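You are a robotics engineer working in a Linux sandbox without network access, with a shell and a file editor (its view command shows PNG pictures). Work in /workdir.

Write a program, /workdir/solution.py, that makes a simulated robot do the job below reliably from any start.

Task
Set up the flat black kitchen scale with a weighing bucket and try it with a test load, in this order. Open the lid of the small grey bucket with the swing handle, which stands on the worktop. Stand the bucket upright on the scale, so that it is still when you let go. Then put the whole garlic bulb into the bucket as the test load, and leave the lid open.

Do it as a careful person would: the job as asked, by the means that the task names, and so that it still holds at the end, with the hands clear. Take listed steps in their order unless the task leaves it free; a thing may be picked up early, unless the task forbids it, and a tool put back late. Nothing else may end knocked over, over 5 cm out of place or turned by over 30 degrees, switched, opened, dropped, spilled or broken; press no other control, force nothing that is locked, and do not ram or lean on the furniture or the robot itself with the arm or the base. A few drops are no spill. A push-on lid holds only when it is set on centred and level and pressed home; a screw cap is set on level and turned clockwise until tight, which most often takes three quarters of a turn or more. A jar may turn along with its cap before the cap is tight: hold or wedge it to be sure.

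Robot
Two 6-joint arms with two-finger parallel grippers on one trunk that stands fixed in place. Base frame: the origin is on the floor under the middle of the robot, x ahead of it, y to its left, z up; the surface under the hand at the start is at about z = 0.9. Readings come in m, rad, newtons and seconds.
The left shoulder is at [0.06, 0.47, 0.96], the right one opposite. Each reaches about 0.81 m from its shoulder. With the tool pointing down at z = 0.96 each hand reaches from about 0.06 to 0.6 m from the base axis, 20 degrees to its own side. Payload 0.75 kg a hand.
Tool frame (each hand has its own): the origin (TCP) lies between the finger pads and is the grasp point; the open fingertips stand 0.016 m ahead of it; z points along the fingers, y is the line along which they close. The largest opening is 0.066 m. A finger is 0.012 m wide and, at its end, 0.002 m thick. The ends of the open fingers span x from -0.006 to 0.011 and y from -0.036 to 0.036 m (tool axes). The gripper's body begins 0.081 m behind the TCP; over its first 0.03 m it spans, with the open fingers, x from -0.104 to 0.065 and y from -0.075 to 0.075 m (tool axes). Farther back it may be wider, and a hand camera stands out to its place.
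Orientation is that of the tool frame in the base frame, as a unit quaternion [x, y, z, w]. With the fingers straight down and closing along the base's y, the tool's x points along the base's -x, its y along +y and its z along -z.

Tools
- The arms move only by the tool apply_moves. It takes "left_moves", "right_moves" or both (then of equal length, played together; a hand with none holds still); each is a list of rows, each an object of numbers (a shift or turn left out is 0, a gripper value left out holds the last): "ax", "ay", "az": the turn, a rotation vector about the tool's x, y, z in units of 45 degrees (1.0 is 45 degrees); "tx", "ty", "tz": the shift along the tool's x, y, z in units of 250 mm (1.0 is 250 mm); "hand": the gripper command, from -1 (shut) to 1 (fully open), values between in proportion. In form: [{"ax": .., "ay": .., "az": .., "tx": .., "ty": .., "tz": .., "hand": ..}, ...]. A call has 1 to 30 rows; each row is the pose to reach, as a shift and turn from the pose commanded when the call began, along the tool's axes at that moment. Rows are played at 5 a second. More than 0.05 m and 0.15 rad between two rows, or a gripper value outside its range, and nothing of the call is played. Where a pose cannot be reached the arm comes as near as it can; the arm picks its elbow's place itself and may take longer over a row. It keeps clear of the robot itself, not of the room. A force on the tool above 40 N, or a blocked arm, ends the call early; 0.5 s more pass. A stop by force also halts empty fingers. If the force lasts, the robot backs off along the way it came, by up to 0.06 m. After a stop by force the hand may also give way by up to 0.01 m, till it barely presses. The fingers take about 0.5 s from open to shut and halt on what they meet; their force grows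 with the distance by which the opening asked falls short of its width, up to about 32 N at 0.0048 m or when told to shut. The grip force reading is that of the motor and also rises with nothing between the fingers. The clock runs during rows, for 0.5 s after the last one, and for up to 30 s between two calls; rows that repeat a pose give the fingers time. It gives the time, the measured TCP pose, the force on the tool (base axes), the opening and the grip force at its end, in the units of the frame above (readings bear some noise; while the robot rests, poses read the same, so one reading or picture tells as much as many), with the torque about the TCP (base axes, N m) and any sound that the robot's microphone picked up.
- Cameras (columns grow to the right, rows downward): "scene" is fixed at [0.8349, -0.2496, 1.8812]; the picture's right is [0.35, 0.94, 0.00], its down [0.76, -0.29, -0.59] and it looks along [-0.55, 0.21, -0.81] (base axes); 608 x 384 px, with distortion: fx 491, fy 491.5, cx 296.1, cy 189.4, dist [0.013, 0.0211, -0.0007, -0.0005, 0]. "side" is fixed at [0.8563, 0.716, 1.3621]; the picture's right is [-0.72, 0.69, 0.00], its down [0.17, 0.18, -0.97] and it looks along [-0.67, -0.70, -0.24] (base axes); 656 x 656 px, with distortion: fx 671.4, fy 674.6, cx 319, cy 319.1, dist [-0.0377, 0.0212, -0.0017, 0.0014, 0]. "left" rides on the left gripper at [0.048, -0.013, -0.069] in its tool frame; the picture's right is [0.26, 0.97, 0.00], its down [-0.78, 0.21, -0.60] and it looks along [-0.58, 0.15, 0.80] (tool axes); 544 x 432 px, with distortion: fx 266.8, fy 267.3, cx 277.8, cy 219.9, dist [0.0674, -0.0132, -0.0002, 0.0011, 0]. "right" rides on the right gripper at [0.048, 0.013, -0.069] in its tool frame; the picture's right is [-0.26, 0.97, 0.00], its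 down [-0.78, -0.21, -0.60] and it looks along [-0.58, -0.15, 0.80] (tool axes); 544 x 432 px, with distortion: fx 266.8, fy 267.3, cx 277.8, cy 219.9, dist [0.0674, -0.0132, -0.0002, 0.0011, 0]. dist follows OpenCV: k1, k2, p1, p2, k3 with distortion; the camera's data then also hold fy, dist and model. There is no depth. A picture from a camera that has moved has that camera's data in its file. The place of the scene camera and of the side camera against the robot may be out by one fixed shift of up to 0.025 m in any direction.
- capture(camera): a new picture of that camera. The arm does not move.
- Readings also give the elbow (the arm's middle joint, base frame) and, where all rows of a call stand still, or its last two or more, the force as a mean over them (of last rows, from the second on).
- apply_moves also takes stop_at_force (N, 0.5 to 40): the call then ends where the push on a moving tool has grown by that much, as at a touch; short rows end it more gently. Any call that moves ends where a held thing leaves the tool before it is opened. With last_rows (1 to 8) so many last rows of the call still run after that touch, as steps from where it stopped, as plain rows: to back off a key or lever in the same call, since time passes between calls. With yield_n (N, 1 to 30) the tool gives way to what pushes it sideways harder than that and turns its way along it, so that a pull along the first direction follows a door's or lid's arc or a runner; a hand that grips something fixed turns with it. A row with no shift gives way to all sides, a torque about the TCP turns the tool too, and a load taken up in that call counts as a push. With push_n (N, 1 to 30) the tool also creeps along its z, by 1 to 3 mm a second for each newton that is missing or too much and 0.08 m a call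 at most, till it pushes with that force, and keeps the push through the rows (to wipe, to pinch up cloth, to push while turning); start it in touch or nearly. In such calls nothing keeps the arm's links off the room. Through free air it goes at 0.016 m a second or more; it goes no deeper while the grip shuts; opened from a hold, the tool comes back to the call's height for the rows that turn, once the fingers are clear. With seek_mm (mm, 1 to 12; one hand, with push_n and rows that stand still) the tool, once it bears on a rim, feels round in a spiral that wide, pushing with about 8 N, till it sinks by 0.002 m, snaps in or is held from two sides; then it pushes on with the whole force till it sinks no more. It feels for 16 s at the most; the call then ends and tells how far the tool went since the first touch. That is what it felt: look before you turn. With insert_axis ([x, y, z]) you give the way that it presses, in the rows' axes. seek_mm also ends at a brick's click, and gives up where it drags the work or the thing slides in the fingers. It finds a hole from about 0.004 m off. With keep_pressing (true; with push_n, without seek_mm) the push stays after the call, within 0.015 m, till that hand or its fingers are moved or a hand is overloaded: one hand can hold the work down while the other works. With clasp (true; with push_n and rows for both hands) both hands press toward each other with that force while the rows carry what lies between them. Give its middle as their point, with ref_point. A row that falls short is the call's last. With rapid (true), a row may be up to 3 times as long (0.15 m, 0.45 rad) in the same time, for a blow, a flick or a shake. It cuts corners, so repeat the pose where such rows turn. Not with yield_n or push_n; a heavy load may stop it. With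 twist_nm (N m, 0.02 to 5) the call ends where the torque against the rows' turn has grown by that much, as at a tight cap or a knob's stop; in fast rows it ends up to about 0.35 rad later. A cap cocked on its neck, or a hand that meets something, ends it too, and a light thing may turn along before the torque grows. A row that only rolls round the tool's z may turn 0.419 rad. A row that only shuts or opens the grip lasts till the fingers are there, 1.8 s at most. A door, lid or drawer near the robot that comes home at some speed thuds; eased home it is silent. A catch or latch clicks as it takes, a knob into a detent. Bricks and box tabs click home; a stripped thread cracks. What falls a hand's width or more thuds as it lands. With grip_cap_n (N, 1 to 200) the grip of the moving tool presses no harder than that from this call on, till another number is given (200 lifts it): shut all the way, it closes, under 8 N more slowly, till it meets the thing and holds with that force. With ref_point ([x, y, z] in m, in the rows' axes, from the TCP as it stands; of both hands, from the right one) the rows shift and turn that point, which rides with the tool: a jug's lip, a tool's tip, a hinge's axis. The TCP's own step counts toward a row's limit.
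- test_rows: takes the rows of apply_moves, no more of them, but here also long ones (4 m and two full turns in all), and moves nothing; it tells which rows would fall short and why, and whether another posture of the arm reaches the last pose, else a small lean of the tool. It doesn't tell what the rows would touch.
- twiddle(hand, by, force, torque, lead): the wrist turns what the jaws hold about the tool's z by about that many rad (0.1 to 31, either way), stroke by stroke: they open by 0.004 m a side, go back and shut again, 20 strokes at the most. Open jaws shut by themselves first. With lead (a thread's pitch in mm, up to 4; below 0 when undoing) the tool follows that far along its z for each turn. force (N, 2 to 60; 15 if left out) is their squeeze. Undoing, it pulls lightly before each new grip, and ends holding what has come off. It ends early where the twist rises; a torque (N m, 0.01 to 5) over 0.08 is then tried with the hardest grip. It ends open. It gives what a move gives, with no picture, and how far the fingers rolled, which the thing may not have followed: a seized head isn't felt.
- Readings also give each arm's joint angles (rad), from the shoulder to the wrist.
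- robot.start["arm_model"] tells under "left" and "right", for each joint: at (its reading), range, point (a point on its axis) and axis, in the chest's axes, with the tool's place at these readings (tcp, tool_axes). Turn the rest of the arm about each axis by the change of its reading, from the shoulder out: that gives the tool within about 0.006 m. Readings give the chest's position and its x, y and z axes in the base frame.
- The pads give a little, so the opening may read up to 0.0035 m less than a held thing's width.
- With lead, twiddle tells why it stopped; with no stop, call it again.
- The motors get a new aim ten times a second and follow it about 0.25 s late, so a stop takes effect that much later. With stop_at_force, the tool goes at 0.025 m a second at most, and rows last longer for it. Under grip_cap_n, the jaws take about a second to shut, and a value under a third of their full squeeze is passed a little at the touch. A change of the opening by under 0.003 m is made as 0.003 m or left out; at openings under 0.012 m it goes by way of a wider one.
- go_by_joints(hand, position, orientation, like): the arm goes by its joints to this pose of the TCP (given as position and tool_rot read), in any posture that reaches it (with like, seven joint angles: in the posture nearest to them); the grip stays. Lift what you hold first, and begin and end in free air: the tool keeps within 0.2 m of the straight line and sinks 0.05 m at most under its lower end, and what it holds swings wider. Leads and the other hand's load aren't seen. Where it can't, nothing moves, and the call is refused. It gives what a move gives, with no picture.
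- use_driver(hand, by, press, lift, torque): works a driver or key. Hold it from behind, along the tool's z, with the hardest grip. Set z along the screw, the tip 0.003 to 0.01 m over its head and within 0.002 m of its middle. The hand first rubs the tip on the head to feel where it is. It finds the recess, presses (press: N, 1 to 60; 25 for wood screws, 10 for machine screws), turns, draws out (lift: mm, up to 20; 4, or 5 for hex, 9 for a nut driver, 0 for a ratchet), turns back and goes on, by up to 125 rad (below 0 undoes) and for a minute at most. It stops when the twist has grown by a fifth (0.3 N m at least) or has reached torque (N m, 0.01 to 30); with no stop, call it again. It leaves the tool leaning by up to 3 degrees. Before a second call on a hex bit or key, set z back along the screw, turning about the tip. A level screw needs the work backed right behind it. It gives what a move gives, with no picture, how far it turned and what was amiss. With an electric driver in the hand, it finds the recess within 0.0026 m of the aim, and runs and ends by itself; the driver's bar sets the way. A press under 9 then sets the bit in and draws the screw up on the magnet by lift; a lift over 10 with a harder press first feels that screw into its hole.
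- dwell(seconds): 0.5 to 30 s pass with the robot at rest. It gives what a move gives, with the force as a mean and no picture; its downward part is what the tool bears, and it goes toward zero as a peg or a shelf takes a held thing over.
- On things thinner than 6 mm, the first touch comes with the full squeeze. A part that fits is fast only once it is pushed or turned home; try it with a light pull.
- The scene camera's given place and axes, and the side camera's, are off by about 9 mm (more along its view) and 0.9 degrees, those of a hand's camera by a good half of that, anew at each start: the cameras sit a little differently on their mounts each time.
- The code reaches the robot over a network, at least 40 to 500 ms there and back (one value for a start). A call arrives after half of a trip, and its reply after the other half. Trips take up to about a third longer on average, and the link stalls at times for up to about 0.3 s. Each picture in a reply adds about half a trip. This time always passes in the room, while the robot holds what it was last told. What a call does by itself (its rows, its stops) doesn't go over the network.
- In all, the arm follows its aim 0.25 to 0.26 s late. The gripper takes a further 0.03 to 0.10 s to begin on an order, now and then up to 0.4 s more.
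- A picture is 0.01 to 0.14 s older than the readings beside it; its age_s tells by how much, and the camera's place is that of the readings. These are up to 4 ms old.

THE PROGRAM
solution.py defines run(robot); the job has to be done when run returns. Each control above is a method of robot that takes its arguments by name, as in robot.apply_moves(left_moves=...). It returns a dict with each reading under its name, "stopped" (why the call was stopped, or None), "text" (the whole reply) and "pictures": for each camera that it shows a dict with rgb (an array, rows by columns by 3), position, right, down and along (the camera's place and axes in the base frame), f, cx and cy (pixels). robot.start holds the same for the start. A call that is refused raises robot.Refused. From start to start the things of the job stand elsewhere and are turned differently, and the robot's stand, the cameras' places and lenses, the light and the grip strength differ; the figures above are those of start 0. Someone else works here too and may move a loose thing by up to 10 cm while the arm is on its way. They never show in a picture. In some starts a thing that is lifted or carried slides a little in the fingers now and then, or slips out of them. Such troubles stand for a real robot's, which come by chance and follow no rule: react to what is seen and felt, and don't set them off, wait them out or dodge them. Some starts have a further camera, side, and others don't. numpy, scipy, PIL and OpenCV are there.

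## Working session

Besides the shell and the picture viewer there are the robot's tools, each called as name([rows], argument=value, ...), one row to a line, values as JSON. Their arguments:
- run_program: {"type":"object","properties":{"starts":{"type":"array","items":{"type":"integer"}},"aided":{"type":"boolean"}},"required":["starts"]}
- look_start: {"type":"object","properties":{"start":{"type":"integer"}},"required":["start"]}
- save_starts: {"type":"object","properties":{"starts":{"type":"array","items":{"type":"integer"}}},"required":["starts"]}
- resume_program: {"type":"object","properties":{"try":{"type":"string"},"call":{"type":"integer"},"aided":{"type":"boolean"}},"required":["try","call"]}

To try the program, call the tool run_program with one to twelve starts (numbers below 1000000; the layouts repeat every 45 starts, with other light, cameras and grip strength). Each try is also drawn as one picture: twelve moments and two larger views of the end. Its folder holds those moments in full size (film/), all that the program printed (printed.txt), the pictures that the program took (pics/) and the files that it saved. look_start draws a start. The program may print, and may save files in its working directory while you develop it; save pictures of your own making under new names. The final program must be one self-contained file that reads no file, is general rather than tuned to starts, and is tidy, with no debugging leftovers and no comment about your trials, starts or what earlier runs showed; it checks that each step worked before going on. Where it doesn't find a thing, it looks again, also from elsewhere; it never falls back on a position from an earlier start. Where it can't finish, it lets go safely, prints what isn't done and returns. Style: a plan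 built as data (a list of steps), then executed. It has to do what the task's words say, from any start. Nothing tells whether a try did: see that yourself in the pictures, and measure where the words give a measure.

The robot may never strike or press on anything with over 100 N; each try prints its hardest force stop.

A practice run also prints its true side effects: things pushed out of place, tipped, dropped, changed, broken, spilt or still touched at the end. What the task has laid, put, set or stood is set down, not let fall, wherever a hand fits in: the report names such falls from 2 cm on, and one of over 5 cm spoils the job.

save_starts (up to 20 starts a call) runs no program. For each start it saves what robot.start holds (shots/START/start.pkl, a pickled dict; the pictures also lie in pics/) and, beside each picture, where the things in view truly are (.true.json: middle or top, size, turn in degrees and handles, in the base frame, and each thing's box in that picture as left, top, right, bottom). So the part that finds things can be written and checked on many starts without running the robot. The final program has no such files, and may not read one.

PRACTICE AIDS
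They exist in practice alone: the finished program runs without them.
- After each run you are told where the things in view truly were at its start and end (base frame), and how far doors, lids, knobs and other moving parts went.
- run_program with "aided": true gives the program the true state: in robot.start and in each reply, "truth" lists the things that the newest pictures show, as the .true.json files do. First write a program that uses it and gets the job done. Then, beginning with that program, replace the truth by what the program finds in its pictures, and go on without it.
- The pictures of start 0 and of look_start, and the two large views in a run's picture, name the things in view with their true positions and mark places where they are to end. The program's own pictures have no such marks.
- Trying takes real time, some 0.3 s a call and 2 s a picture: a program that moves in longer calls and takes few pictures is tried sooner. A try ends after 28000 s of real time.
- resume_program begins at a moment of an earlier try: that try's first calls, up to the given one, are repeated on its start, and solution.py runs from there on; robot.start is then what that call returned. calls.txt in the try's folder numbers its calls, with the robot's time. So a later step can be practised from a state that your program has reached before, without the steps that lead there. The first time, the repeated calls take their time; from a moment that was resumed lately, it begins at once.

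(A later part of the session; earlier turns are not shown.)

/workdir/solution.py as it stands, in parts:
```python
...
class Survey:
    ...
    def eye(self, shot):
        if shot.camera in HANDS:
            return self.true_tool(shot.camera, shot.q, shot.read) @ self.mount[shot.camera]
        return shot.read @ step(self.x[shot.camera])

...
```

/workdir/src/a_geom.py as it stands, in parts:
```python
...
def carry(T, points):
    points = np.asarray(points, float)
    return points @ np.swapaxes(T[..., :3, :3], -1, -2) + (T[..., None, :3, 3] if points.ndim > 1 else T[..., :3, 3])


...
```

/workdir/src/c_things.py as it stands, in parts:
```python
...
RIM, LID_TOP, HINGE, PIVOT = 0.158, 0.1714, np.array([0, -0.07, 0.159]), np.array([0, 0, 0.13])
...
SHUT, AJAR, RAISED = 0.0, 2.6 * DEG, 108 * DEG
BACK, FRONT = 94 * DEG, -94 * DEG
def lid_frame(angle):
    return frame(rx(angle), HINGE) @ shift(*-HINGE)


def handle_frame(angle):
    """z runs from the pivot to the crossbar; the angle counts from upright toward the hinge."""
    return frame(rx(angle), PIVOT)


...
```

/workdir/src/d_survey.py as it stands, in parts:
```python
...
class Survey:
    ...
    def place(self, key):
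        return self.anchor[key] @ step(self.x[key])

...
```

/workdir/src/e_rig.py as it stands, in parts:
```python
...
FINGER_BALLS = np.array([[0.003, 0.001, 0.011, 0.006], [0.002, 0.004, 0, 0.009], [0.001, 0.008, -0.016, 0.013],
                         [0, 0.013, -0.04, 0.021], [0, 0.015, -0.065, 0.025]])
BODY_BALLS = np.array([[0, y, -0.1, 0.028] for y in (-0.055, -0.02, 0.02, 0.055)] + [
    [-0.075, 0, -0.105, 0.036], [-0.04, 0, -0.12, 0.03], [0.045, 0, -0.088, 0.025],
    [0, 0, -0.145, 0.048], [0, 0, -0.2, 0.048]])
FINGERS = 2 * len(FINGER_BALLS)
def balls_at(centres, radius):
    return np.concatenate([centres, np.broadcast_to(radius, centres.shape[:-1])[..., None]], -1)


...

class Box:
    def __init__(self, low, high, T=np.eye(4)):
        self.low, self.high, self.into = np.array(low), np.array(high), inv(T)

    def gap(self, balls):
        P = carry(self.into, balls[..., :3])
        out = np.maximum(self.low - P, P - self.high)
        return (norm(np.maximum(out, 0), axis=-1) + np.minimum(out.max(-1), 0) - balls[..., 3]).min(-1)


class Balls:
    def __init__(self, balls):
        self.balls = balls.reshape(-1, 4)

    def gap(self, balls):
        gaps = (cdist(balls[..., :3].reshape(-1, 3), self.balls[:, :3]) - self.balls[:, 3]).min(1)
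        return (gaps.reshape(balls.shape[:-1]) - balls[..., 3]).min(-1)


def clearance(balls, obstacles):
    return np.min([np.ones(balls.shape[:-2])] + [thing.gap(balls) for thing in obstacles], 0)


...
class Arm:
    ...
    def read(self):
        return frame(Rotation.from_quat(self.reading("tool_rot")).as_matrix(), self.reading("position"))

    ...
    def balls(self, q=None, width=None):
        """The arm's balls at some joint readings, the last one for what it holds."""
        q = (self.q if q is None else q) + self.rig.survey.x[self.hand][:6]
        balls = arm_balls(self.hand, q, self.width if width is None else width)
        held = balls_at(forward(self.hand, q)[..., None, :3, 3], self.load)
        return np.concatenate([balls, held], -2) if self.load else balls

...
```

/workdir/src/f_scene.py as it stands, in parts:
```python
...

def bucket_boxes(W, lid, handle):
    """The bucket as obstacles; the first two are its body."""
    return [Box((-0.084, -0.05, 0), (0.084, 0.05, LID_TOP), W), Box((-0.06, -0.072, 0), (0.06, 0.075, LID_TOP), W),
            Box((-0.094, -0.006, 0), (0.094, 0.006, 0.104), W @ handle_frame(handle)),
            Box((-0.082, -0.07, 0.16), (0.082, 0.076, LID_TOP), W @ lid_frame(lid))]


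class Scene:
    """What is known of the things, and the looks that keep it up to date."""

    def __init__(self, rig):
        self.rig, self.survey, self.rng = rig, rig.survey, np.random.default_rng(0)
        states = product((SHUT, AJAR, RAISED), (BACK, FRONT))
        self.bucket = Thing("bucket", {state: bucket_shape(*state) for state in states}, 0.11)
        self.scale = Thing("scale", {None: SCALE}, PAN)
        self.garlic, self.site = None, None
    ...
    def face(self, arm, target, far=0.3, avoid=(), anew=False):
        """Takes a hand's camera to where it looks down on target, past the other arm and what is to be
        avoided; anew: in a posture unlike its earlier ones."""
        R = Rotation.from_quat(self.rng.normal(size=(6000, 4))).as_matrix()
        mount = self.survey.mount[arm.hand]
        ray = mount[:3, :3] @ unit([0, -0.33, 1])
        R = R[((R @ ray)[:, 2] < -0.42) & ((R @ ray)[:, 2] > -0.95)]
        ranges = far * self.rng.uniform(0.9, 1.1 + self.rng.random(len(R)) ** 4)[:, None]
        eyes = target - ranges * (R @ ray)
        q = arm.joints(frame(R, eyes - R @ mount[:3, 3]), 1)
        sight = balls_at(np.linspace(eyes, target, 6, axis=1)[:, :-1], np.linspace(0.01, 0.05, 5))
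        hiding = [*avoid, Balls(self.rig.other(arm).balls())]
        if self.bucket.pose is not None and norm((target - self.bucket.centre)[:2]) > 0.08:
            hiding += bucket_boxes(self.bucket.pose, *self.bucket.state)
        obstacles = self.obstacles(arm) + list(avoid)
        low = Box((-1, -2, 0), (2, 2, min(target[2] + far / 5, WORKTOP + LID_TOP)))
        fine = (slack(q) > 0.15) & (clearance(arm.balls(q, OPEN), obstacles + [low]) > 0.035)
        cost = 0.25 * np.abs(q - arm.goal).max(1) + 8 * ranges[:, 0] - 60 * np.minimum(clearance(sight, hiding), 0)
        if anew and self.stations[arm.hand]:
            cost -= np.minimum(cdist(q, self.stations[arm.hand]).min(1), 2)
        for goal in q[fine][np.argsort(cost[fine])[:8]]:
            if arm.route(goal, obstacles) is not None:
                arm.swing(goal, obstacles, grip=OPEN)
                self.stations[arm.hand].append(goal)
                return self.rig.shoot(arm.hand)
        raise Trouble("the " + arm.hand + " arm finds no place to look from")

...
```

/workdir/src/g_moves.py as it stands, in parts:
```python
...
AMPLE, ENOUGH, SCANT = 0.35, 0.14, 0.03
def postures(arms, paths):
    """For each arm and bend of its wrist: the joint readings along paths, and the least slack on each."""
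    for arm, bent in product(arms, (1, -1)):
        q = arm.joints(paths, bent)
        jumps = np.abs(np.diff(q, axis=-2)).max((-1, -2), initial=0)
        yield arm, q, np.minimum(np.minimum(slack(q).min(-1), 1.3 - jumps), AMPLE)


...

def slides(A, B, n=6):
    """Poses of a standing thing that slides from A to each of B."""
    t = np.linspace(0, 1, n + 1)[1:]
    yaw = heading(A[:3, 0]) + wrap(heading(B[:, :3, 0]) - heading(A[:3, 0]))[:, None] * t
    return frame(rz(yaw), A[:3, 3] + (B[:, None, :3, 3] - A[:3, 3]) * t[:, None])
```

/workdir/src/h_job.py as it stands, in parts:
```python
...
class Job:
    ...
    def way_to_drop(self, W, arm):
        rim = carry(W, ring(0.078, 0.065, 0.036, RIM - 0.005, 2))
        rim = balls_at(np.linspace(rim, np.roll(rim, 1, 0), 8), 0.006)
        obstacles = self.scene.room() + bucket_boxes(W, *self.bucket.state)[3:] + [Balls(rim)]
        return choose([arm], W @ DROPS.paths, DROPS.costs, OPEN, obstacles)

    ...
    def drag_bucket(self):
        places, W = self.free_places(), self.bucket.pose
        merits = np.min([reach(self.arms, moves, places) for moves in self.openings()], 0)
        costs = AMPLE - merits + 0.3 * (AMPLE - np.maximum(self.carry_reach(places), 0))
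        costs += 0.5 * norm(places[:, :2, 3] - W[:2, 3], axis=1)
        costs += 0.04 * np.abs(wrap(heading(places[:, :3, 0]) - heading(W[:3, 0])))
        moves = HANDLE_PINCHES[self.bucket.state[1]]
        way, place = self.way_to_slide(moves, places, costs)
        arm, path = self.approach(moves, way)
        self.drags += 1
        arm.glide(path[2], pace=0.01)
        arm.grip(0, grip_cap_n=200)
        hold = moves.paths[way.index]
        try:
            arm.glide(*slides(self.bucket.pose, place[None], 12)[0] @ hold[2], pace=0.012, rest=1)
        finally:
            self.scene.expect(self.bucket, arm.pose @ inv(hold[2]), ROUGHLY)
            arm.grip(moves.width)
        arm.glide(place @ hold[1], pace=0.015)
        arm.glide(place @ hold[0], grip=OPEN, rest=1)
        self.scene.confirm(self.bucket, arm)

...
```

```bash
cd /workdir && python3 - <<'E'
def sub(p,*pairs):
    s=open(p).read()
    for a,b in pairs:
        assert a in s,a
        s=s.replace(a,b)
    open(p,'w').write(s)
sub('src/f_scene.py',("low = Box((-1, -2, 0), (2, 2, min(","low = Box((0.25, -2, 0), (2, 2, min("))
sub('src/h_job.py',("costs = AMPLE - merits + 0.3 *","costs = 3 * (AMPLE - merits) + 0.3 *"),("slides(self.bucket.pose, place[None], 12)[0]","slides(self.bucket.pose, place[None])[0]"))
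sub('src/g_moves.py',("def slides(A, B, n=6):","def slides(A, B, n=10):"),("1.3 - jumps","1.1 - jumps"))
E
cat > tools/sub.py <<'E'
def sub(p,*pairs):
    s=open(p).read()
    for a,b in pairs:
        assert a in s,a
        s=s.replace(a,b)
    open(p,'w').write(s)
E
export OMP_NUM_THREADS=1; (python3 tools/t_plan.py 0 18 >/tmp/p1 2>&1 & python3 tools/t_plan.py 18 35 >/tmp/p2 2>&1; wait); cat /tmp/p1 /tmp/p2 | sed 's/\/0.35//g; s/ #[0-9]*//g; s/0\././g' | cut -c1-260
```

```text
0 FAIL tab95 Er+(.09) ->-.08,-.18,149 Ar+(.28) Bl+(.28) Cr+(.20) !no arm reaches there !no arm reaches there !no arm reaches there 6s
1 FAIL tab90 Er+(-.27) ->-.11,-.18,75 Er+(-.19) ->-.11,-.18,75 Al+(.32) Bl+(.29) Cl-(.13/.30) ~ ~ !no arm reaches there !no arm reaches there !no arm reaches there 7s
2 FAIL tab-108 Ar+(.32) Br+(.33) Cr+(.35) !no arm reaches there !no arm reaches there !no arm reaches there 3s
3 FAIL tab-119 Ar+(.30) Br+(.33) Cr+(.32) !no arm reaches there !no arm reaches there !no arm reaches there 3s
4 FAIL tab84 Er-(.06) ~ ->.02,-.25,149 Ar-(.32) ~ Br+(.33) Cr+(.34) !no arm reaches there !no arm reaches there !no arm reaches there 6s
5 FAIL tab75 Er-(.05) ~ ->.02,-.25,149 Ar-(.32) ~ Br+(.33) Cr+(.32) !no arm reaches there !no arm reaches there !no arm reaches there 5s
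6 OK tab-89 Ar+(.17) Br+(.33) Cr+(.35) Dl+(.15) ->.00,.00,-89 F(.27) G(-.02 z.165) 2s
7 OK tab-86 El+(.21) ->-.11,-.25,-105 Al+(.23) Br+(.33) Cr+(.35) Dl+(.17) ->-.00,-.00,-60 F(.24) G(.06 z.165) 5s
8 OK tab-129 Ar+(.25) Br-(.29) ~ Cr-(.29) ~ Dl+(-.03/.17) ->.00,.00,-90 F(.26) G(-.02 z.165) 2s
9 FAIL tab66 Al+(.27) Bl+(.33) Cl+(.26) Dr+(.09/.29) ->-.11,-.25,59 Dr+(.02/.21) ->-.11,-.18,74 Dr+(.06/.25) ->-.11,-.18,75 6s
10 FAIL tab-168 Al+(.32) Br+(.33) Cr+(.35) !no arm reaches there !no arm reaches there !no arm reaches there 5s
11 FAIL tab66 Al+(.28) Bl+(.29) Cl+(.26) !no arm reaches there !no arm reaches there !no arm reaches there 6s
12 FAIL tab168 Ar+(.32) Br+(.21) Cr+(.27) !no arm reaches there !no arm reaches there !no arm reaches there 5s
13 FAIL tab-153 Ar+(.30) Br+(.33) Cr+(.32) !no arm reaches there !no arm reaches there !no arm reaches there 4s
14 FAIL tab108 Er+(.13) ->-.11,-.22,105 Ar+(.32) Bl+(.33) Cl+(.29/.32) Dr+(.14) ->-.11,-.25,59 Dr+(.02/.21) ->-.11,-.22,59 !no arm reaches there 7s
15 FAIL tab104 Er-(-.02) ~ ->-.11,-.25,180 Ar+(.31) ~ Br+(.29) Cr+(.32) !no arm reaches there !no arm reaches there !no arm reaches there 5s
16 FAIL tab-39 El-(.15) ~ ->-.05,-.25,-90 Ar+(.32) ~ Br+(.33) Cr+(.32/.32) !no arm reaches there !no arm reaches there !no arm reaches there 6s
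17 FAIL tab-74 Ar+(.27/.32) Br+(.34) Cr+(.32) !no arm reaches there !no arm reaches there !no arm reaches there 4s
18 FAIL tab107 Er+(.13) !the right arm can't follow a straight way Ar+(.32) Br+(.33) Cr+(.35) !no arm reaches there !no arm reaches there !no arm reaches there 4s
19 FAIL tab-70 Ar+(.32) Br+(.25) Cr+(.24) !no arm reaches there !no arm reaches there !no arm reaches there 5s
20 FAIL tab-174 Ar+(.32) Br+(.33) Cr+(.35) !no arm reaches there !no arm reaches there !no arm reaches there 4s
21 FAIL tab-83 Ar+(.32) Br+(.30/.32) Cr+(.34/.34) !no arm reaches there !no arm reaches there !no arm reaches there 3s
22 FAIL tab7 El-(.07/.33) ~ ->-.08,-.18,-75 Ar+(.32) ~ Br+(.33) Cr+(.35) !no arm reaches there !no arm reaches there !no arm reaches there 7s
23 FAIL tab-71 Ar+(.32) Br+(.32/.34) Cr+(.32) !no arm reaches there !no arm reaches there !no arm reaches there 3s
24 FAIL tab-141 Al+(.28) Br+(.33) Cr+(.31/.34) !no arm reaches there !no arm reaches there !no arm reaches there 3s
25 OK tab-105 El+(.22) ->-.05,-.22,-105 Al+(.33) Br+(.33) Cr+(.32) Dl+(.17) ->-.00,-.00,-75 F(.26) G(.06 z.165) 4s
26 FAIL tab149 Ar+(.32) Bl+(.33) Cr+(.33/.34) !no arm reaches there !no arm reaches there !no arm reaches there 2s
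27 FAIL tab-165 Al+(.32) Br+(.33) Cr+(.35) !no arm reaches there !no arm reaches there !no arm reaches there 4s
28 FAIL tab173 Ar+(.32) Br+(.21) Cr+(.27) !no arm reaches there !no arm reaches there !no arm reaches there 5s
29 FAIL tab-85 Ar+(.28) Br+(.17) Cr+(.24) !no arm reaches there !no arm reaches there !no arm reaches there 3s
30 FAIL tab148 Ar+(.32) Br+(.33) Cr+(.35) !no arm reaches there !no arm reaches there !no arm reaches there 3s
31 FAIL tab-97 Ar+(.32) Br+(.33) Cr+(.32) !no arm reaches there !no arm reaches there !no arm reaches there 2s
32 FAIL tab127 Er+(.18) ->-.11,-.22,105 Er+(.24) ->-.11,-.22,105 Ar+(.27) Bl+(.33) Cl+(.13/.16) Dr+(.14) ->-.08,-.18,59 Dr+(-.12/.07) ->-.08,-.18,59 Dr+(-.12/.07) ->-.01,-.18,59 11s
33 FAIL tab160 Ar+(.32) Bl+(.33) Cr+(.23) !no arm reaches there !no arm reaches there !no arm reaches there 4s
34 FAIL tab-95 Ar+(.32) Br+(.29) Cr+(.26) !no arm reaches there !no arm reaches there !no arm reaches there 3s
```

```bash
cd /workdir && python3 - <<'E'
exec(open('tools/sub.py').read())
s=open('src/e_rig.py').read();a=s.index('class Box:');b=s.index('class Balls:')
s=s[:a]+'''class Box:
    """A box in the frame T, its upright edges rounded by corner."""

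    def __init__(self, low, high, T=np.eye(4), corner=0.0):
        self.low, self.high, self.into, self.corner = np.array(low), np.array(high), inv(T), corner

    def gap(self, balls):
        P = carry(self.into, balls[..., :3])
        x, y, z = np.moveaxis(np.maximum(self.low - P, P - self.high) + [self.corner, self.corner, 0], -1, 0)
        return (outside(outside(x, y) - self.corner, z) - balls[..., 3]).min(-1)


'''+s[b:]
s=s.replace('class Box:','''def outside(a, b):
    return np.hypot(np.maximum(a, 0), np.maximum(b, 0)) + np.minimum(np.maximum(a, b), 0)


class Box:''')
open('src/e_rig.py','w').write(s)
s=open('src/f_scene.py').read();a=s.index('def bucket_boxes');b=s.index('class Scene:')
s=s[:a]+'''def bucket_boxes(W, lid, handle):
    """The bucket as obstacles: body, handle and lid."""
    return [Box((-0.083, -0.07, 0), (0.083, 0.07, RIM), W, 0.04),
            Box((-0.094, -0.006, 0), (0.094, 0.006, 0.104), W @ handle_frame(handle)),
            Box((-0.084, -0.071, 0.16), (0.084, 0.075, LID_TOP), W @ lid_frame(lid), 0.04)]


'''+s[b:]
open('src/f_scene.py','w').write(s)
sub('src/h_job.py',("*self.bucket.state)[3:] + [Balls","*self.bucket.state)[2:] + [Balls"))
E
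python3 - <<'E'
exec(open('tools/lib2.py').read())
def bb(T,w):
    f=FINGER_BALLS+[0,w/2,0,0];g=np.vstack([f,f*[1,-1,1,1],BODY_BALLS]);return balls_at(carry(T,g[:,:3]),g[:,3])
for n,m,st in(('lid',LID_PINCHES,(RAISED,FRONT)),('handle',HANDLE_PINCHES[BACK],(SHUT,BACK)),('pry',PRIES,(SHUT,FRONT)),('lift',LIFTS,(AJAR,FRONT)),('swing',SWINGS,(SHUT,BACK))):
    print(n,(1000*clearance(bb(m.paths,m.width)[:,:,FINGERS:],bucket_boxes(np.eye(4),*st)).min(1)).astype(int).tolist())
E
export OMP_NUM_THREADS=1; (python3 tools/t_plan.py 0 18 >/tmp/p1 2>&1 & python3 tools/t_plan.py 18 35 >/tmp/p2 2>&1; wait); cat /tmp/p1 /tmp/p2 | sed 's/\/0.35//g; s/ #[0-9]*//g; s/0\././g; s/!no arm reaches there/!/g' | cut -c1-230
```

```text
lid [0, -7, 11, -2, 15, 2, 26, 15, 33, 33, 15, 26, 2, 15, -2, 11, -7, 0]
handle [52, 50, 52, 51, 53, 52, 58, 67, 58, 68, 58, 68, 49, 60, 49, 60, 49, 60, 50, 52, 51, 52, 52, 53, 67, 58, 68, 58, 68, 58, 60, 49, 60, 49, 60, 49, 36, 24, 35, 22, 34, 22, 38, 43, 37, 42, 37, 43, 61, 61, 62, 62, 62, 62, 43, 38, 42, 37, 43, 37, 24, 36, 22, 35, 22, 34]
pry [21, 22, 27, 31, 36, 39, 47, 47, 52, 52, 47, 47, 39, 36, 31, 27, 22, 21]
lift [26, 30, 37, 40, 46, 49, 52, 55, 57, 58, 59, 59, 58, 57, 55, 52, 49, 46, 40, 37, 30, 26]
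swing [30, 33, 28, 31, 46, 46, 39, 41, 55, 53, 44, 50, 27, 30, 24, 27, 41, 46, 40, 45, 56, 55, 47, 56, 25, 22, 18, 17, 35, 32, 36, 34, 45, 41, 43, 40, 5, 7, 9, -9, 19, 14, 22, 7, 25, 21, 26, 16, -14, -6, -10, -32, 0, 2, 2, -18, 8, 6, 9, -9, 30, 31, 28, 33, 46, 41, 39, 46, 55, 50, 44, 53, 27, 27, 24, 30, 41, 45, 40, 46, 56, 56, 47, 55, 25, 17, 18, 22, 35, 34, 36, 32, 45, 40, 43, 41, 5, -9, 9, 7, 19, 7, 22, 14, 25, 16, 26, 21, -14, -32, -10, -6, 0, -18, 2, 2, 8, -9, 9, 6]
0 FAIL tab95 Er+(.09) ->-.08,-.18,149 Ar+(.28) Bl+(.28) Cr+(.20) Dr+(.16) ->-.08,-.25,120 Dr-(.19) ~ ->-.08,-.25,135 Dr+(.19) ~ ->-.05,-.25,135 6s
1 FAIL tab90 Er+(-.27) ->-.11,-.18,75 Er+(-.19) ->-.11,-.18,75 Al+(.32) Bl+(.29) Cl-(.13/.30) ~ ~ Dr+(-.39) ->-.11,-.25,89 Dr+(-.33) ->-.11,-.25,90 Dr+(-.33) ->-.11,-.25,90 6s
2 FAIL tab-108 Ar+(.32) Br+(.33) Cr+(.35) ! ! ! 3s
3 FAIL tab-119 Ar+(.30) Br+(.33) Cr+(.32) Dl+(.00/.25) ->-.11,-.18,-75 ! ! 3s
4 FAIL tab84 Er-(.06) ~ ->.02,-.25,149 Ar-(.32) ~ Br+(.33) Cr+(.34) Dr-(.14) ~ ->-.11,-.25,120 Dr-(.22) ->-.08,-.25,134 Dr+(.19) ~ ->-.05,-.25,135 6s
5 FAIL tab75 Er-(.05) ~ ->.02,-.25,149 Ar-(.32) ~ Br+(.33) Cr+(.32) ! ! ! 4s
6 OK tab-89 Ar+(.17) Br+(.33) Cr+(.35) Dl+(.19) ->.00,.00,-89 F(.27) G(-.02 z.165) 1s
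7 OK tab-86 El+(.21) ->-.11,-.25,-105 Al+(.23) Br+(.33) Cr+(.35) Dl+(.21) ->-.00,-.00,-60 F(.24) G(.06 z.165) 4s
8 OK tab-129 Ar+(.25) Br-(.29) ~ Cr-(.29) ~ Dl+(.11/.28) ->-.00,.00,-105 F(.26) G(.05 z.165) 1s
9 FAIL tab66 Al+(.27) Bl+(.33) Cl+(.26) Dr+(.13/.29) ->-.11,-.25,59 Dr+(.06/.21) ->-.11,-.18,74 Dr+(.10/.25) ->-.11,-.18,75 4s
10 FAIL tab-168 Al+(.32) Br+(.33) Cr+(.35) ! ! ! 3s
11 FAIL tab66 Al+(.28) Bl+(.29) Cl+(.26) ! ! ! 4s
12 FAIL tab168 Ar+(.32) Br+(.21) Cr+(.27) Dr+(-.40) ->-.11,-.25,149 Dr+(-.37) ->-.11,-.22,149 Dr+(-.37) ->-.11,-.22,149 4s
13 OK tab-153 Ar+(.30) Br+(.33) Cr+(.32) Dl-(.20) ~ ->.00,-.00,-135 F(.24) G(.09 z.165) ~ 1s
14 FAIL tab108 Er+(.13) ->-.11,-.22,105 Ar+(.32) Bl+(.33) Cl+(.29/.32) Dr+(.18) ->-.11,-.25,59 Dr+(.06/.21) ->-.11,-.22,59 ! 6s
15 FAIL tab104 Er-(-.02) ~ ->-.11,-.25,180 Ar+(.31) ~ Br+(.29) Cr+(.32) ! ! ! 4s
16 FAIL tab-39 El-(.15) ~ ->-.05,-.25,-90 Ar+(.32) ~ Br+(.33) Cr+(.32/.32) ! ! ! 5s
17 FAIL tab-74 Ar+(.27/.32) Br+(.34) Cr+(.32) ! ! ! 3s
18 FAIL tab107 Er+(.13) !the right arm can't follow a straight way Ar+(.32) Br+(.33) Cr+(.35) ! ! ! 4s
19 FAIL tab-70 Ar+(.32) Br+(.25) Cr+(.24) ! ! ! 4s
20 FAIL tab-174 Ar+(.32) Br+(.33) Cr+(.35) ! ! ! 3s
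21 FAIL tab-83 Ar+(.32) Br+(.30/.32) Cr+(.34/.34) Dr-(-.40) ~ ->.05,-.18,-59 Dr-(-.37) ->.05,-.18,-59 Dr-(-.37) ->.05,-.18,-60 3s
22 FAIL tab7 El-(.07/.33) ~ ->-.08,-.18,-75 Ar+(.32) ~ Br+(.33) Cr+(.35) ! ! ! 5s
23 FAIL tab-71 Ar+(.32) Br+(.32/.34) Cr+(.32) ! ! ! 2s
24 OK tab-141 Al+(.28) Br+(.33) Cr+(.31/.34) Dl-(.15) ~ ->-.00,.00,-135 F(.20) G(.05 z.165) ~ 1s
25 OK tab-105 El+(.22) ->-.05,-.22,-105 Al+(.33) Br+(.33) Cr+(.32) Dl+(.21) ->-.00,-.00,-75 F(.26) G(.06 z.165) 3s
26 FAIL tab149 Ar+(.32) Bl+(.33) Cr+(.33/.34) Dr-(-.40) ~ ->-.11,-.25,120 Dr-(-.37) ->-.11,-.25,120 Dr-(-.37) ->-.11,-.25,119 2s
27 FAIL tab-165 Al+(.32) Br+(.33) Cr+(.35) ! ! ! 3s
28 FAIL tab173 Ar+(.32) Br+(.21) Cr+(.27) ! ! ! 4s
29 FAIL tab-85 Ar+(.28) Br+(.17) Cr+(.24) Dr+(-.39) ->-.05,-.22,-59 Dr+(-.38) ->.02,-.22,-90 Dr+(-.38) ->-.08,-.25,-90 3s
30 FAIL tab148 Ar+(.32) Br+(.33) Cr+(.35) ! ! ! 2s
31 FAIL tab-97 Ar+(.32) Br+(.33) Cr+(.32) ! ! ! 2s
32 FAIL tab127 Er+(.18) ->-.11,-.22,105 Er+(.24) ->-.11,-.22,105 Ar+(.27) Bl+(.33) Cl+(.13/.16) Dr+(.18) ->-.08,-.18,59 Dr+(-.08/.07) ->-.08,-.18,59 Dr+(-.08/.07) ->-.01,-.18,59 9s
33 FAIL tab160 Ar+(.32) Bl+(.33) Cr+(.23) ! ! ! 3s
34 FAIL tab-95 Ar+(.32) Br+(.29) Cr+(.26) ! ! ! 2s
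```

```bash
cd /workdir; ls; wc -l src/*.py tools/*.py; cat src/a_geom.py src/c_things.py
```

```text
__pycache__
exp
mk.sh
pics
runs
shots
solution.py
src
src_old
start0
tools
view
   139 src/a_geom.py
   292 src/b_vision.py
    67 src/c_things.py
   103 src/d_survey.py
   222 src/e_rig.py
   256 src/f_scene.py
   129 src/g_moves.py
   337 src/h_job.py
     7 tools/bench.py
    19 tools/bundle.py
    28 tools/cal_caddy.py
    51 tools/cal_fing.py
    24 tools/cal_scale.py
    18 tools/cal_scale2.py
    16 tools/crop.py
    19 tools/errmodel.py
    16 tools/errmodel2.py
    12 tools/fitall.py
    17 tools/lag.py
     5 tools/lay.py
    19 tools/lib.py
    22 tools/lib2.py
    21 tools/mkbench.py
    16 tools/mont.py
     6 tools/showfix.py
     6 tools/sub.py
    12 tools/summ.py
    22 tools/t_find.py
    51 tools/t_plan.py
    13 tools/t_survey.py
    14 tools/t_sweep.py
    15 tools/zoomtab.py
  1994 total
from collections import Counter, namedtuple
from functools import partial
from itertools import product

import cv2
import numpy as np
from numpy.linalg import inv, norm
from scipy.linalg import block_diag
from scipy.spatial import ConvexHull
from scipy.spatial.distance import cdist
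from scipy.spatial.transform import Rotation

# ---------------------------------------------------------------- geometry

DEG = np.pi / 180


def unit(v):
    return np.asarray(v, float) / norm(v)


def wrap(angle):
    return (angle + np.pi) % (2 * np.pi) - np.pi


def about(axis, angle):
    """Rotation about the base's axis 0, 1 or 2 by one angle or an array of them."""
    i, j = (axis + 1) % 3, (axis + 2) % 3
    R, sine = np.zeros(np.shape(angle) + (3, 3)), np.sin(angle)
    R[..., i, i] = R[..., j, j] = np.cos(angle)
    R[..., axis, axis], R[..., j, i], R[..., i, j] = 1, sine, -sine
    return R


rx, ry, rz = (partial(about, axis) for axis in range(3))


def frame(R, p=(0, 0, 0)):
    T = np.zeros(np.broadcast_shapes(R.shape[:-2], np.shape(p)[:-1]) + (4, 4))
    T[..., :3, :3], T[..., :3, 3], T[..., 3, 3] = R, p, 1
    return T


def shift(*p):
    return frame(np.eye(3), p)


def carry(T, points):
    points = np.asarray(points, float)
    return points @ np.swapaxes(T[..., :3, :3], -1, -2) + (T[..., None, :3, 3] if points.ndim > 1 else T[..., :3, 3])


def step(x):
    """The frame of six numbers: a shift and a rotation vector."""
    return frame(cv2.Rodrigues(np.array(x[3:], float))[0], x[:3])


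def twist(T):
    """The six numbers of a frame."""
    R = T[:3, :3]
    v = np.array([R[2, 1] - R[1, 2], R[0, 2] - R[2, 0], R[1, 0] - R[0, 1]]) / 2
    if np.trace(R) < 0:
        return np.r_[T[:3, 3], Rotation.from_matrix(R).as_rotvec()]
    return np.r_[T[:3, 3], v * np.arctan2(norm(v), (np.trace(R) - 1) / 2) / max(norm(v), 1e-12)]


def blend(A, B, t):
    return A @ step(twist(inv(A) @ B) * t)


def standing(x, y, yaw, z):
    return frame(rz(yaw), np.stack(np.broadcast_arrays(x, y, z), -1))


def heading(v):
    return np.arctan2(v[..., 1], v[..., 0])


def lean(T):
    return np.arccos(np.clip(T[2, 2], -1, 1))


def apart(A, B):
    """How far the points within a hand's width of two frames lie from each other."""
    x = twist(inv(A) @ B)
    return norm(x[:3]) + 0.08 * norm(x[3:])


def tool(azimuth, tilt, roll=0.0):
    """Fingers leaning by tilt from straight down toward azimuth, rolled about their own axis."""
    return rz(azimuth) @ ry(np.pi - tilt) @ rz(roll)


# ---------------------------------------------------------------- the arms' build

HANDS = ("left", "right")
SHOULDER = {"left": np.array([0.06, 0.47, 0.96]), "right": np.array([0.06, -0.47, 0.96])}
SENSE = {"left": -1, "right": 1}
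UPPER_ARM, FOREARM, WRIST_TO_TCP, ELBOW_SET = 0.30585, 0.3, 0.1997, 0.196
LOW = np.array([-3.054, -1.815, 0.035, -3.054, -1.8326, -3.054])
HIGH = np.array([3.054, 1.2217, 3.1067, 3.054, 2.199, 3.054])
OPEN = 0.066


def links(hand, q):
    """Elbow, wrist and tool frame at one or many sets of joint angles."""
    s, q = SENSE[hand], np.moveaxis(q, -1, 0)
    R = rz(s * q[0])
    elbow = SHOULDER[hand] + UPPER_ARM * (R @ ry(q[1] + ELBOW_SET))[..., 2]
    R = R @ ry(q[1] + q[2])
    wrist = elbow + FOREARM * R[..., 2]
    R = R @ rz(s * q[3]) @ ry(q[4]) @ rz(s * q[5])
    return elbow, wrist, frame(R, wrist + WRIST_TO_TCP * R[..., 2])


def forward(hand, q):
    return links(hand, q)[2]


def inverse(hand, T, bent):
    """Joint angles for one or many tool frames, with the wrist bent to the side given by the sign of
    bent. Out of reach, the elbow comes out stretched."""
    R = T[..., :3, :3]
    x, y, z = np.moveaxis(T[..., :3, 3] - WRIST_TO_TCP * R[..., 2] - SHOULDER[hand], -1, 0)
    bend = (x * x + y * y + z * z - UPPER_ARM ** 2 - FOREARM ** 2) / (2 * UPPER_ARM * FOREARM)
    bend, swivel = np.arccos(np.clip(bend, -1, 1)), np.arctan2(y, x)
    rise = np.arctan2(np.hypot(x, y), z) - np.arctan2(FOREARM * np.sin(bend), UPPER_ARM + FOREARM * np.cos(bend))
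    a, b, c, d = np.cos(swivel), np.sin(swivel), np.cos(rise + bend), np.sin(rise + bend)
    forearm = np.stack([a * c, b * c, -d, -b, a, 0 * a, a * d, b * d, c], -1).reshape(R.shape)
    M, s, g = forearm @ R, SENSE[hand], np.copysign(1, bent)
    return np.stack([s * swivel, rise - ELBOW_SET, bend + ELBOW_SET, s * np.arctan2(g * M[..., 1, 2], g * M[..., 0, 2]),
                     g * np.arccos(np.clip(M[..., 2, 2], -1, 1)), s * np.arctan2(g * M[..., 2, 1], -g * M[..., 2, 0])], -1)


def slack(q):
    """How far the joints are from their limits, a stretched elbow and a straight wrist (rad)."""
    limits = np.minimum(q - LOW, HIGH - q).min(-1)
    return np.minimum(limits, np.minimum(q[..., 2] - 0.45, np.abs(q[..., 4]) - 0.1))


# ---------------------------------------------------------------- the things

WORKTOP = 0.9


def ring(a, b, r, z, n=6):
    """Corners of a level rectangle of half sides a and b, rounded by r."""
    t = np.linspace(0, np.pi / 2, n)
    return np.vstack([np.c_[sx * (a - r) + r * np.cos(t + k * np.pi / 2), sy * (b - r) + r * np.sin(t + k * np.pi / 2),
                            np.full(n, z)] for k, (sx, sy) in enumerate([(1, 1), (-1, 1), (-1, -1), (1, -1)])])


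def block(xs, ys, zs):
    return np.array([[x, y, z] for x in xs for y in ys for z in zs], float)


# The bucket's frame: origin under its middle, x along the lid's hinge, y toward the lid's tab.
RIM, LID_TOP, HINGE, PIVOT = 0.158, 0.1714, np.array([0, -0.07, 0.159]), np.array([0, 0, 0.13])
FOOT_RADIUS, HANDLE_SIDE, HANDLE_LENGTH = 0.07, 0.092, 0.1023
SHUT, AJAR, RAISED = 0.0, 2.6 * DEG, 108 * DEG
BACK, FRONT = 94 * DEG, -94 * DEG


def lid_frame(angle):
    return frame(rx(angle), HINGE) @ shift(*-HINGE)


def handle_frame(angle):
    """z runs from the pivot to the crossbar; the angle counts from upright toward the hinge."""
    return frame(rx(angle), PIVOT)


def bucket_shape(lid, handle):
    """Parts: wall, rim, lid, tab, the handle's two arms and crossbar and, with the lid up, the mouth."""
    wall = np.vstack([ring(0.0644, 0.0514, 0.0336, 0.001), ring(0.0761, 0.0634, 0.0341, 0.1488)])
    rim = np.vstack([ring(0.083, 0.07, 0.0404, z) for z in (0.1488, RIM)])
    slab = np.vstack([ring(0.0841 - d, 0.0711 - d, 0.04 - d, z) for d, z in (
        (0.0041, 0.1598), (0.0012, 0.161), (0, 0.1639), (0, 0.1673), (0.0012, 0.1702), (0.0041, LID_TOP))])
    tab = np.vstack([block((-0.0336, 0.0336), (0.068, 0.0759), (0.1607, 0.1677)),
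                     block((-0.0336, 0.0336), (0.0779,), (0.1627, 0.1657))])
    strips = [block((s * 0.0902, s * 0.094), (-0.0061, 0.0061), (-0.0047, 0.09)) for s in (-1, 1)]
    strips.append(block((-0.08, 0.08), (-0.0061, 0.0061), (0.1004, 0.1042)))
    parts = [wall, rim] + [carry(lid_frame(lid), p) for p in (slab, tab)]
    parts += [carry(handle_frame(handle), p) for p in strips]
    top = np.vstack([ring(0.06, 0.048, 0.03, LID_TOP, 2), ring(0.03, 0.02, 0.01, LID_TOP, 1)])
    faces = np.vstack([carry(lid_frame(lid), top), ring(0.067, 0.054, 0.034, 0.035, 3),
                       ring(0.071, 0.058, 0.034, 0.08, 3)])
    sign, shortest = [0, 0, 0, 0, 1, 1, 1, 0], [0, 0, 0, 0, 0.02, 0.02, 0.02, 0]
    if lid > 25 * DEG:
        parts.append(np.vstack([ring(0.074, 0.061, 0.032, RIM + z) for z in (0, 0.0002)]))
    return Shape(parts, sign[:len(parts)], shortest[:len(parts)], faces)



# The scale's frame: origin under the middle of its pan, x away from the display.
PAN = 0.018
SCALE = Shape([np.vstack([ring(0.109, 0.084, 0.0185, z) for z in (0.0105, PAN)]) - [0.018, 0, 0],
               np.vstack([ring(0.097, 0.072, 0.015, z) for z in (0.002, 0.0105)]) - [0.018, 0, 0],
               block((-0.1165, -0.092), (-0.03, 0.03), (PAN, PAN + 0.0002))],
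              sign=[1, 1, -1], faces=block((-0.07, -0.03, 0.01, 0.05), (-0.06, -0.02, 0.02, 0.06), (PAN,)))

# The garlic's frame: origin in the middle of the bulb.
BULB_RADIUS, BULB_HEIGHT = 0.026, 0.02
GARLIC = Shape([np.vstack([ring(r, r, r, z - BULB_HEIGHT, 7) for r, z in (
    (0.012, 0.001), (0.021, 0.005), (0.026, 0.012), (0.027, 0.018), (0.024, 0.025), (0.016, 0.032), (0.007, 0.038))])],
    sign=-1)
```

```bash
cd /workdir; cat src/e_rig.py
```

```text
# ---------------------------------------------------------------- room for the arms

FINGER_BALLS = np.array([[0.003, 0.001, 0.011, 0.006], [0.002, 0.004, 0, 0.009], [0.001, 0.008, -0.016, 0.013],
                         [0, 0.013, -0.04, 0.021], [0, 0.015, -0.065, 0.025]])
BODY_BALLS = np.array([[0, y, -0.1, 0.028] for y in (-0.055, -0.02, 0.02, 0.055)] + [
    [-0.075, 0, -0.105, 0.036], [-0.04, 0, -0.12, 0.03], [0.045, 0, -0.088, 0.025],
    [0, 0, -0.145, 0.048], [0, 0, -0.2, 0.048]])
FINGERS = 2 * len(FINGER_BALLS)


def balls_at(centres, radius):
    return np.concatenate([centres, np.broadcast_to(radius, centres.shape[:-1])[..., None]], -1)


def arm_balls(hand, q, width):
    """Balls (x, y, z, radius) that fill an arm: fingers, the gripper's body, forearm, upper arm."""
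    elbow, wrist, T = links(hand, q)
    finger = FINGER_BALLS + [0, width / 2, 0, 0]
    grip = np.vstack([finger, finger * [1, -1, 1, 1], BODY_BALLS])
    bones = [np.linspace(wrist, elbow, 7, axis=-2)[..., 1:, :], np.linspace(elbow, SHOULDER[hand], 7, axis=-2)[..., 1:4, :]]
    return np.concatenate([balls_at(carry(T, grip[:, :3]), grip[:, 3]), *(balls_at(b, 0.042) for b in bones)], -2)


def outside(a, b):
    return np.hypot(np.maximum(a, 0), np.maximum(b, 0)) + np.minimum(np.maximum(a, b), 0)


class Box:
    """A box in the frame T, its upright edges rounded by corner."""

    def __init__(self, low, high, T=np.eye(4), corner=0.0):
        self.low, self.high, self.into, self.corner = np.array(low), np.array(high), inv(T), corner

    def gap(self, balls):
        P = carry(self.into, balls[..., :3])
        x, y, z = np.moveaxis(np.maximum(self.low - P, P - self.high) + [self.corner, self.corner, 0], -1, 0)
        return (outside(outside(x, y) - self.corner, z) - balls[..., 3]).min(-1)


class Balls:
    def __init__(self, balls):
        self.balls = balls.reshape(-1, 4)

    def gap(self, balls):
        gaps = (cdist(balls[..., :3].reshape(-1, 3), self.balls[:, :3]) - self.balls[:, 3]).min(1)
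        return (gaps.reshape(balls.shape[:-1]) - balls[..., 3]).min(-1)


def clearance(balls, obstacles):
    return np.min([np.ones(balls.shape[:-2])] + [thing.gap(balls) for thing in obstacles], 0)


def between(a, b, gap):
    """Even steps from a (left out) to b."""
    return np.linspace(a, b, int(np.abs(b - a).max() / gap) + 2)[1:]


def line(A, B):
    """Poses along the straight way from A (left out) to B."""
    turn = twist(inv(A) @ B)
    n = int(max(norm(turn[:3]) / 0.005, norm(turn[3:]) / 0.03)) + 1
    return [blend(A, B, (k + 1) / n) for k in range(n)]


# ---------------------------------------------------------------- moving and looking

class Trouble(Exception):
    """A step can't go on as planned."""


class Arm:
    """Moves one arm by true poses. It keeps track of the commanded pose, and leads the command by
    what the joints will trail through friction and weight."""

    def __init__(self, rig, hand):
        self.rig, self.hand = rig, hand
        self.way, self.trim = np.zeros(6), np.zeros(6)
        self.home = self.goal = self.q
        self.aim, self.load = self.read, 0.0

    def reading(self, name):
        return self.rig.readings[self.hand + "_" + name]

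    @property
    def read(self):
        return frame(Rotation.from_quat(self.reading("tool_rot")).as_matrix(), self.reading("position"))

    @property
    def q(self):
        rough = np.delete(self.reading("joint angles"), 2)
        fine = inverse(self.hand, self.read, rough[4])
        return fine if np.abs(fine - rough).max() < 0.05 else rough

    @property
    def pose(self):
        return self.rig.survey.true_tool(self.hand, self.q, self.read)

    @property
    def width(self):
        return self.reading("width")

    def balls(self, q=None, width=None):
        """The arm's balls at some joint readings, the last one for what it holds."""
        q = (self.q if q is None else q) + self.rig.survey.x[self.hand][:6]
        balls = arm_balls(self.hand, q, self.width if width is None else width)
        held = balls_at(forward(self.hand, q)[..., None, :3, 3], self.load)
        return np.concatenate([balls, held], -2) if self.load else balls

    def joints(self, T, bent=None):
        return self.rig.survey.joints_for(self.hand, T, self.goal[4] if bent is None else bent)

    def command(self, q):
        elbow, wrist, T = links(self.hand, q)
        out = rz(SENSE[self.hand] * q[0])[:, 0]
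        weight = (8.8 * elbow + 9.3 * wrist + 8.8 * carry(T, [0, 0, -0.125]) - 26.9 * SHOULDER[self.hand]) @ out
        lead = self.way * [0.002, 0.007 + 0.001 * abs(weight), 0.005, 0.004, 0.004, 0.004]
        return forward(self.hand, q + lead + self.trim - [0, 0.0023 * weight, 0, 0, 0, 0])

    def play(self, path, pace=0.04, rest=0, grip=None, **options):
        """Runs through joint readings, by up to pace metres a row."""
        poses = [self.aim]
        for q in path:
            self.way, self.goal = np.clip(self.way + (q - self.goal) / 0.004, -1, 1), q
            poses += line(poses[-1], self.command(q))
        rows = [self.aim]
        for T, after in zip(poses[1:], poses[2:]):
            ahead = twist(inv(rows[-1]) @ after)
            if norm(ahead[:3]) > pace or norm(ahead[3:]) > 3 * pace:
                rows.append(T)
        rows = rows[1:] + [poses[-1]] * (1 + rest)
        for first in range(0, len(rows), 30):
            part = rows[first:first + 30]
            self.send([twist(inv(self.aim) @ T) for T in part], grip, **options)
            self.aim = part[-1]

    def send(self, twists, grip=None, **options):
        rows = [dict(zip(("tx", "ty", "tz", "ax", "ay", "az"), map(float, t / ([0.25] * 3 + [np.pi / 4] * 3))))
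                for t in twists]
        if grip is not None:
            rows = [dict(row, hand=2 * grip / OPEN - 1) for row in rows]
        self.rig.readings = self.rig.robot.apply_moves(**{self.hand + "_moves": rows}, **options)
        if self.rig.readings["stopped"]:
            self.resume()
            raise Trouble("the " + self.hand + " arm was stopped: " + str(self.rig.readings["stopped"]))

    def resume(self):
        """Takes up the commanded pose anew after the robot itself has changed it."""
        self.goal, self.way = self.q, np.zeros(6)
        self.aim = self.command(self.goal)

    def grip(self, width, **options):
        self.send([np.zeros(6)] * 3, width, **options)

    def glide(self, *poses, **options):
        """Straight from pose to pose."""
        here = self.rig.survey.true_tool(self.hand, self.goal, forward(self.hand, self.goal))
        path = self.joints(np.array([T for A, B in zip((here,) + poses, poses) for T in line(A, B)]))
        if slack(path).min() < -0.2 or np.abs(np.diff([self.goal, *path], axis=0)).max() > 0.6:
            raise Trouble("the " + self.hand + " arm can't follow a straight way")
        self.play(path, **options)

    def settle(self, T, within=0.0015, tries=3):
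        """Corrects what the arm rests off the pose T, in free air."""
        for _ in range(tries):
            self.trim, self.goal = self.trim + self.goal - self.q, self.q
            if norm(twist(inv(T) @ self.pose) * [1, 1, 1, 0.05, 0.05, 0.05]) < within:
                break
            self.glide(T)

    def route(self, goal, obstacles, room=0.03):
        """Joint readings that lead to goal and keep off the obstacles, or None."""
        start, rng = self.goal, np.random.default_rng(1)
        ends = [(q, clearance(self.balls(q, OPEN), obstacles) - 0.003) for q in (start, goal)]

        def through(*corners):
            path = np.vstack([between(a, b, 0.02) for a, b in zip(corners, corners[1:])])
            need = np.min([gap + 0.05 * np.abs(path[::3] - q).max(1) for q, gap in ends], 0)
            clear = clearance(self.balls(path[::3], OPEN), obstacles) > np.minimum(need, room)
            return path if clear.all() else None

        path = through(start, goal)
        for wide in np.linspace(0.1, 0.9, 300):
            if path is not None:
                break
            raised = rng.normal(size=6) * wide * [0.6, 0.5, 0.5, 0.5, 0.7, 0.3] - [0, wide / 2, 0, 0, 0, 0]
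            corners = np.clip(np.array([start, goal]) + raised, LOW + 0.15, HIGH - 0.15)
            if slack(corners).min() > 0.05:
                path = through(start, *corners, goal)
        return path

    def swing(self, goal, obstacles, **options):
        """Through free air to the joint readings goal."""
        path = self.route(goal, obstacles)
        if path is None:
            raise Trouble("the " + self.hand + " arm finds no free way")
        self.trim = np.zeros(6)
        self.play(path, rest=1, **options)
        if np.abs(self.q - goal).max() > 0.3:
            self.resume()
            raise Trouble("the " + self.hand + " arm took another posture")


class Rig:
    def __init__(self, robot):
        self.robot, self.readings, self.survey = robot, robot.start, Survey()
        self.arms = {hand: Arm(self, hand) for hand in HANDS}
        self.fixed = [camera for camera in FIXED_CAMERAS if camera in robot.start["pictures"]]
        for hand, arm in self.arms.items():
            self.survey.mount[hand] = find_mount(View(self.shoot(hand).picture), hand, arm.width)

    def other(self, arm):
        return self.arms[HANDS[arm.hand == HANDS[0]]]

    def shoot(self, camera):
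        picture = self.robot.capture(camera=camera)["pictures"][camera]
        if camera in HANDS:
            arm = self.arms[camera]
            return Shot(camera, picture, arm.read, arm.q, arm.width, self.other(arm).balls())
        axes = Rotation.from_matrix(np.column_stack([picture["right"], picture["down"], picture["along"]]))
        balls = np.vstack([arm.balls() for arm in self.arms.values()])
        return Shot(camera, picture, frame(axes.as_matrix(), picture["position"]), None, None, balls)
```

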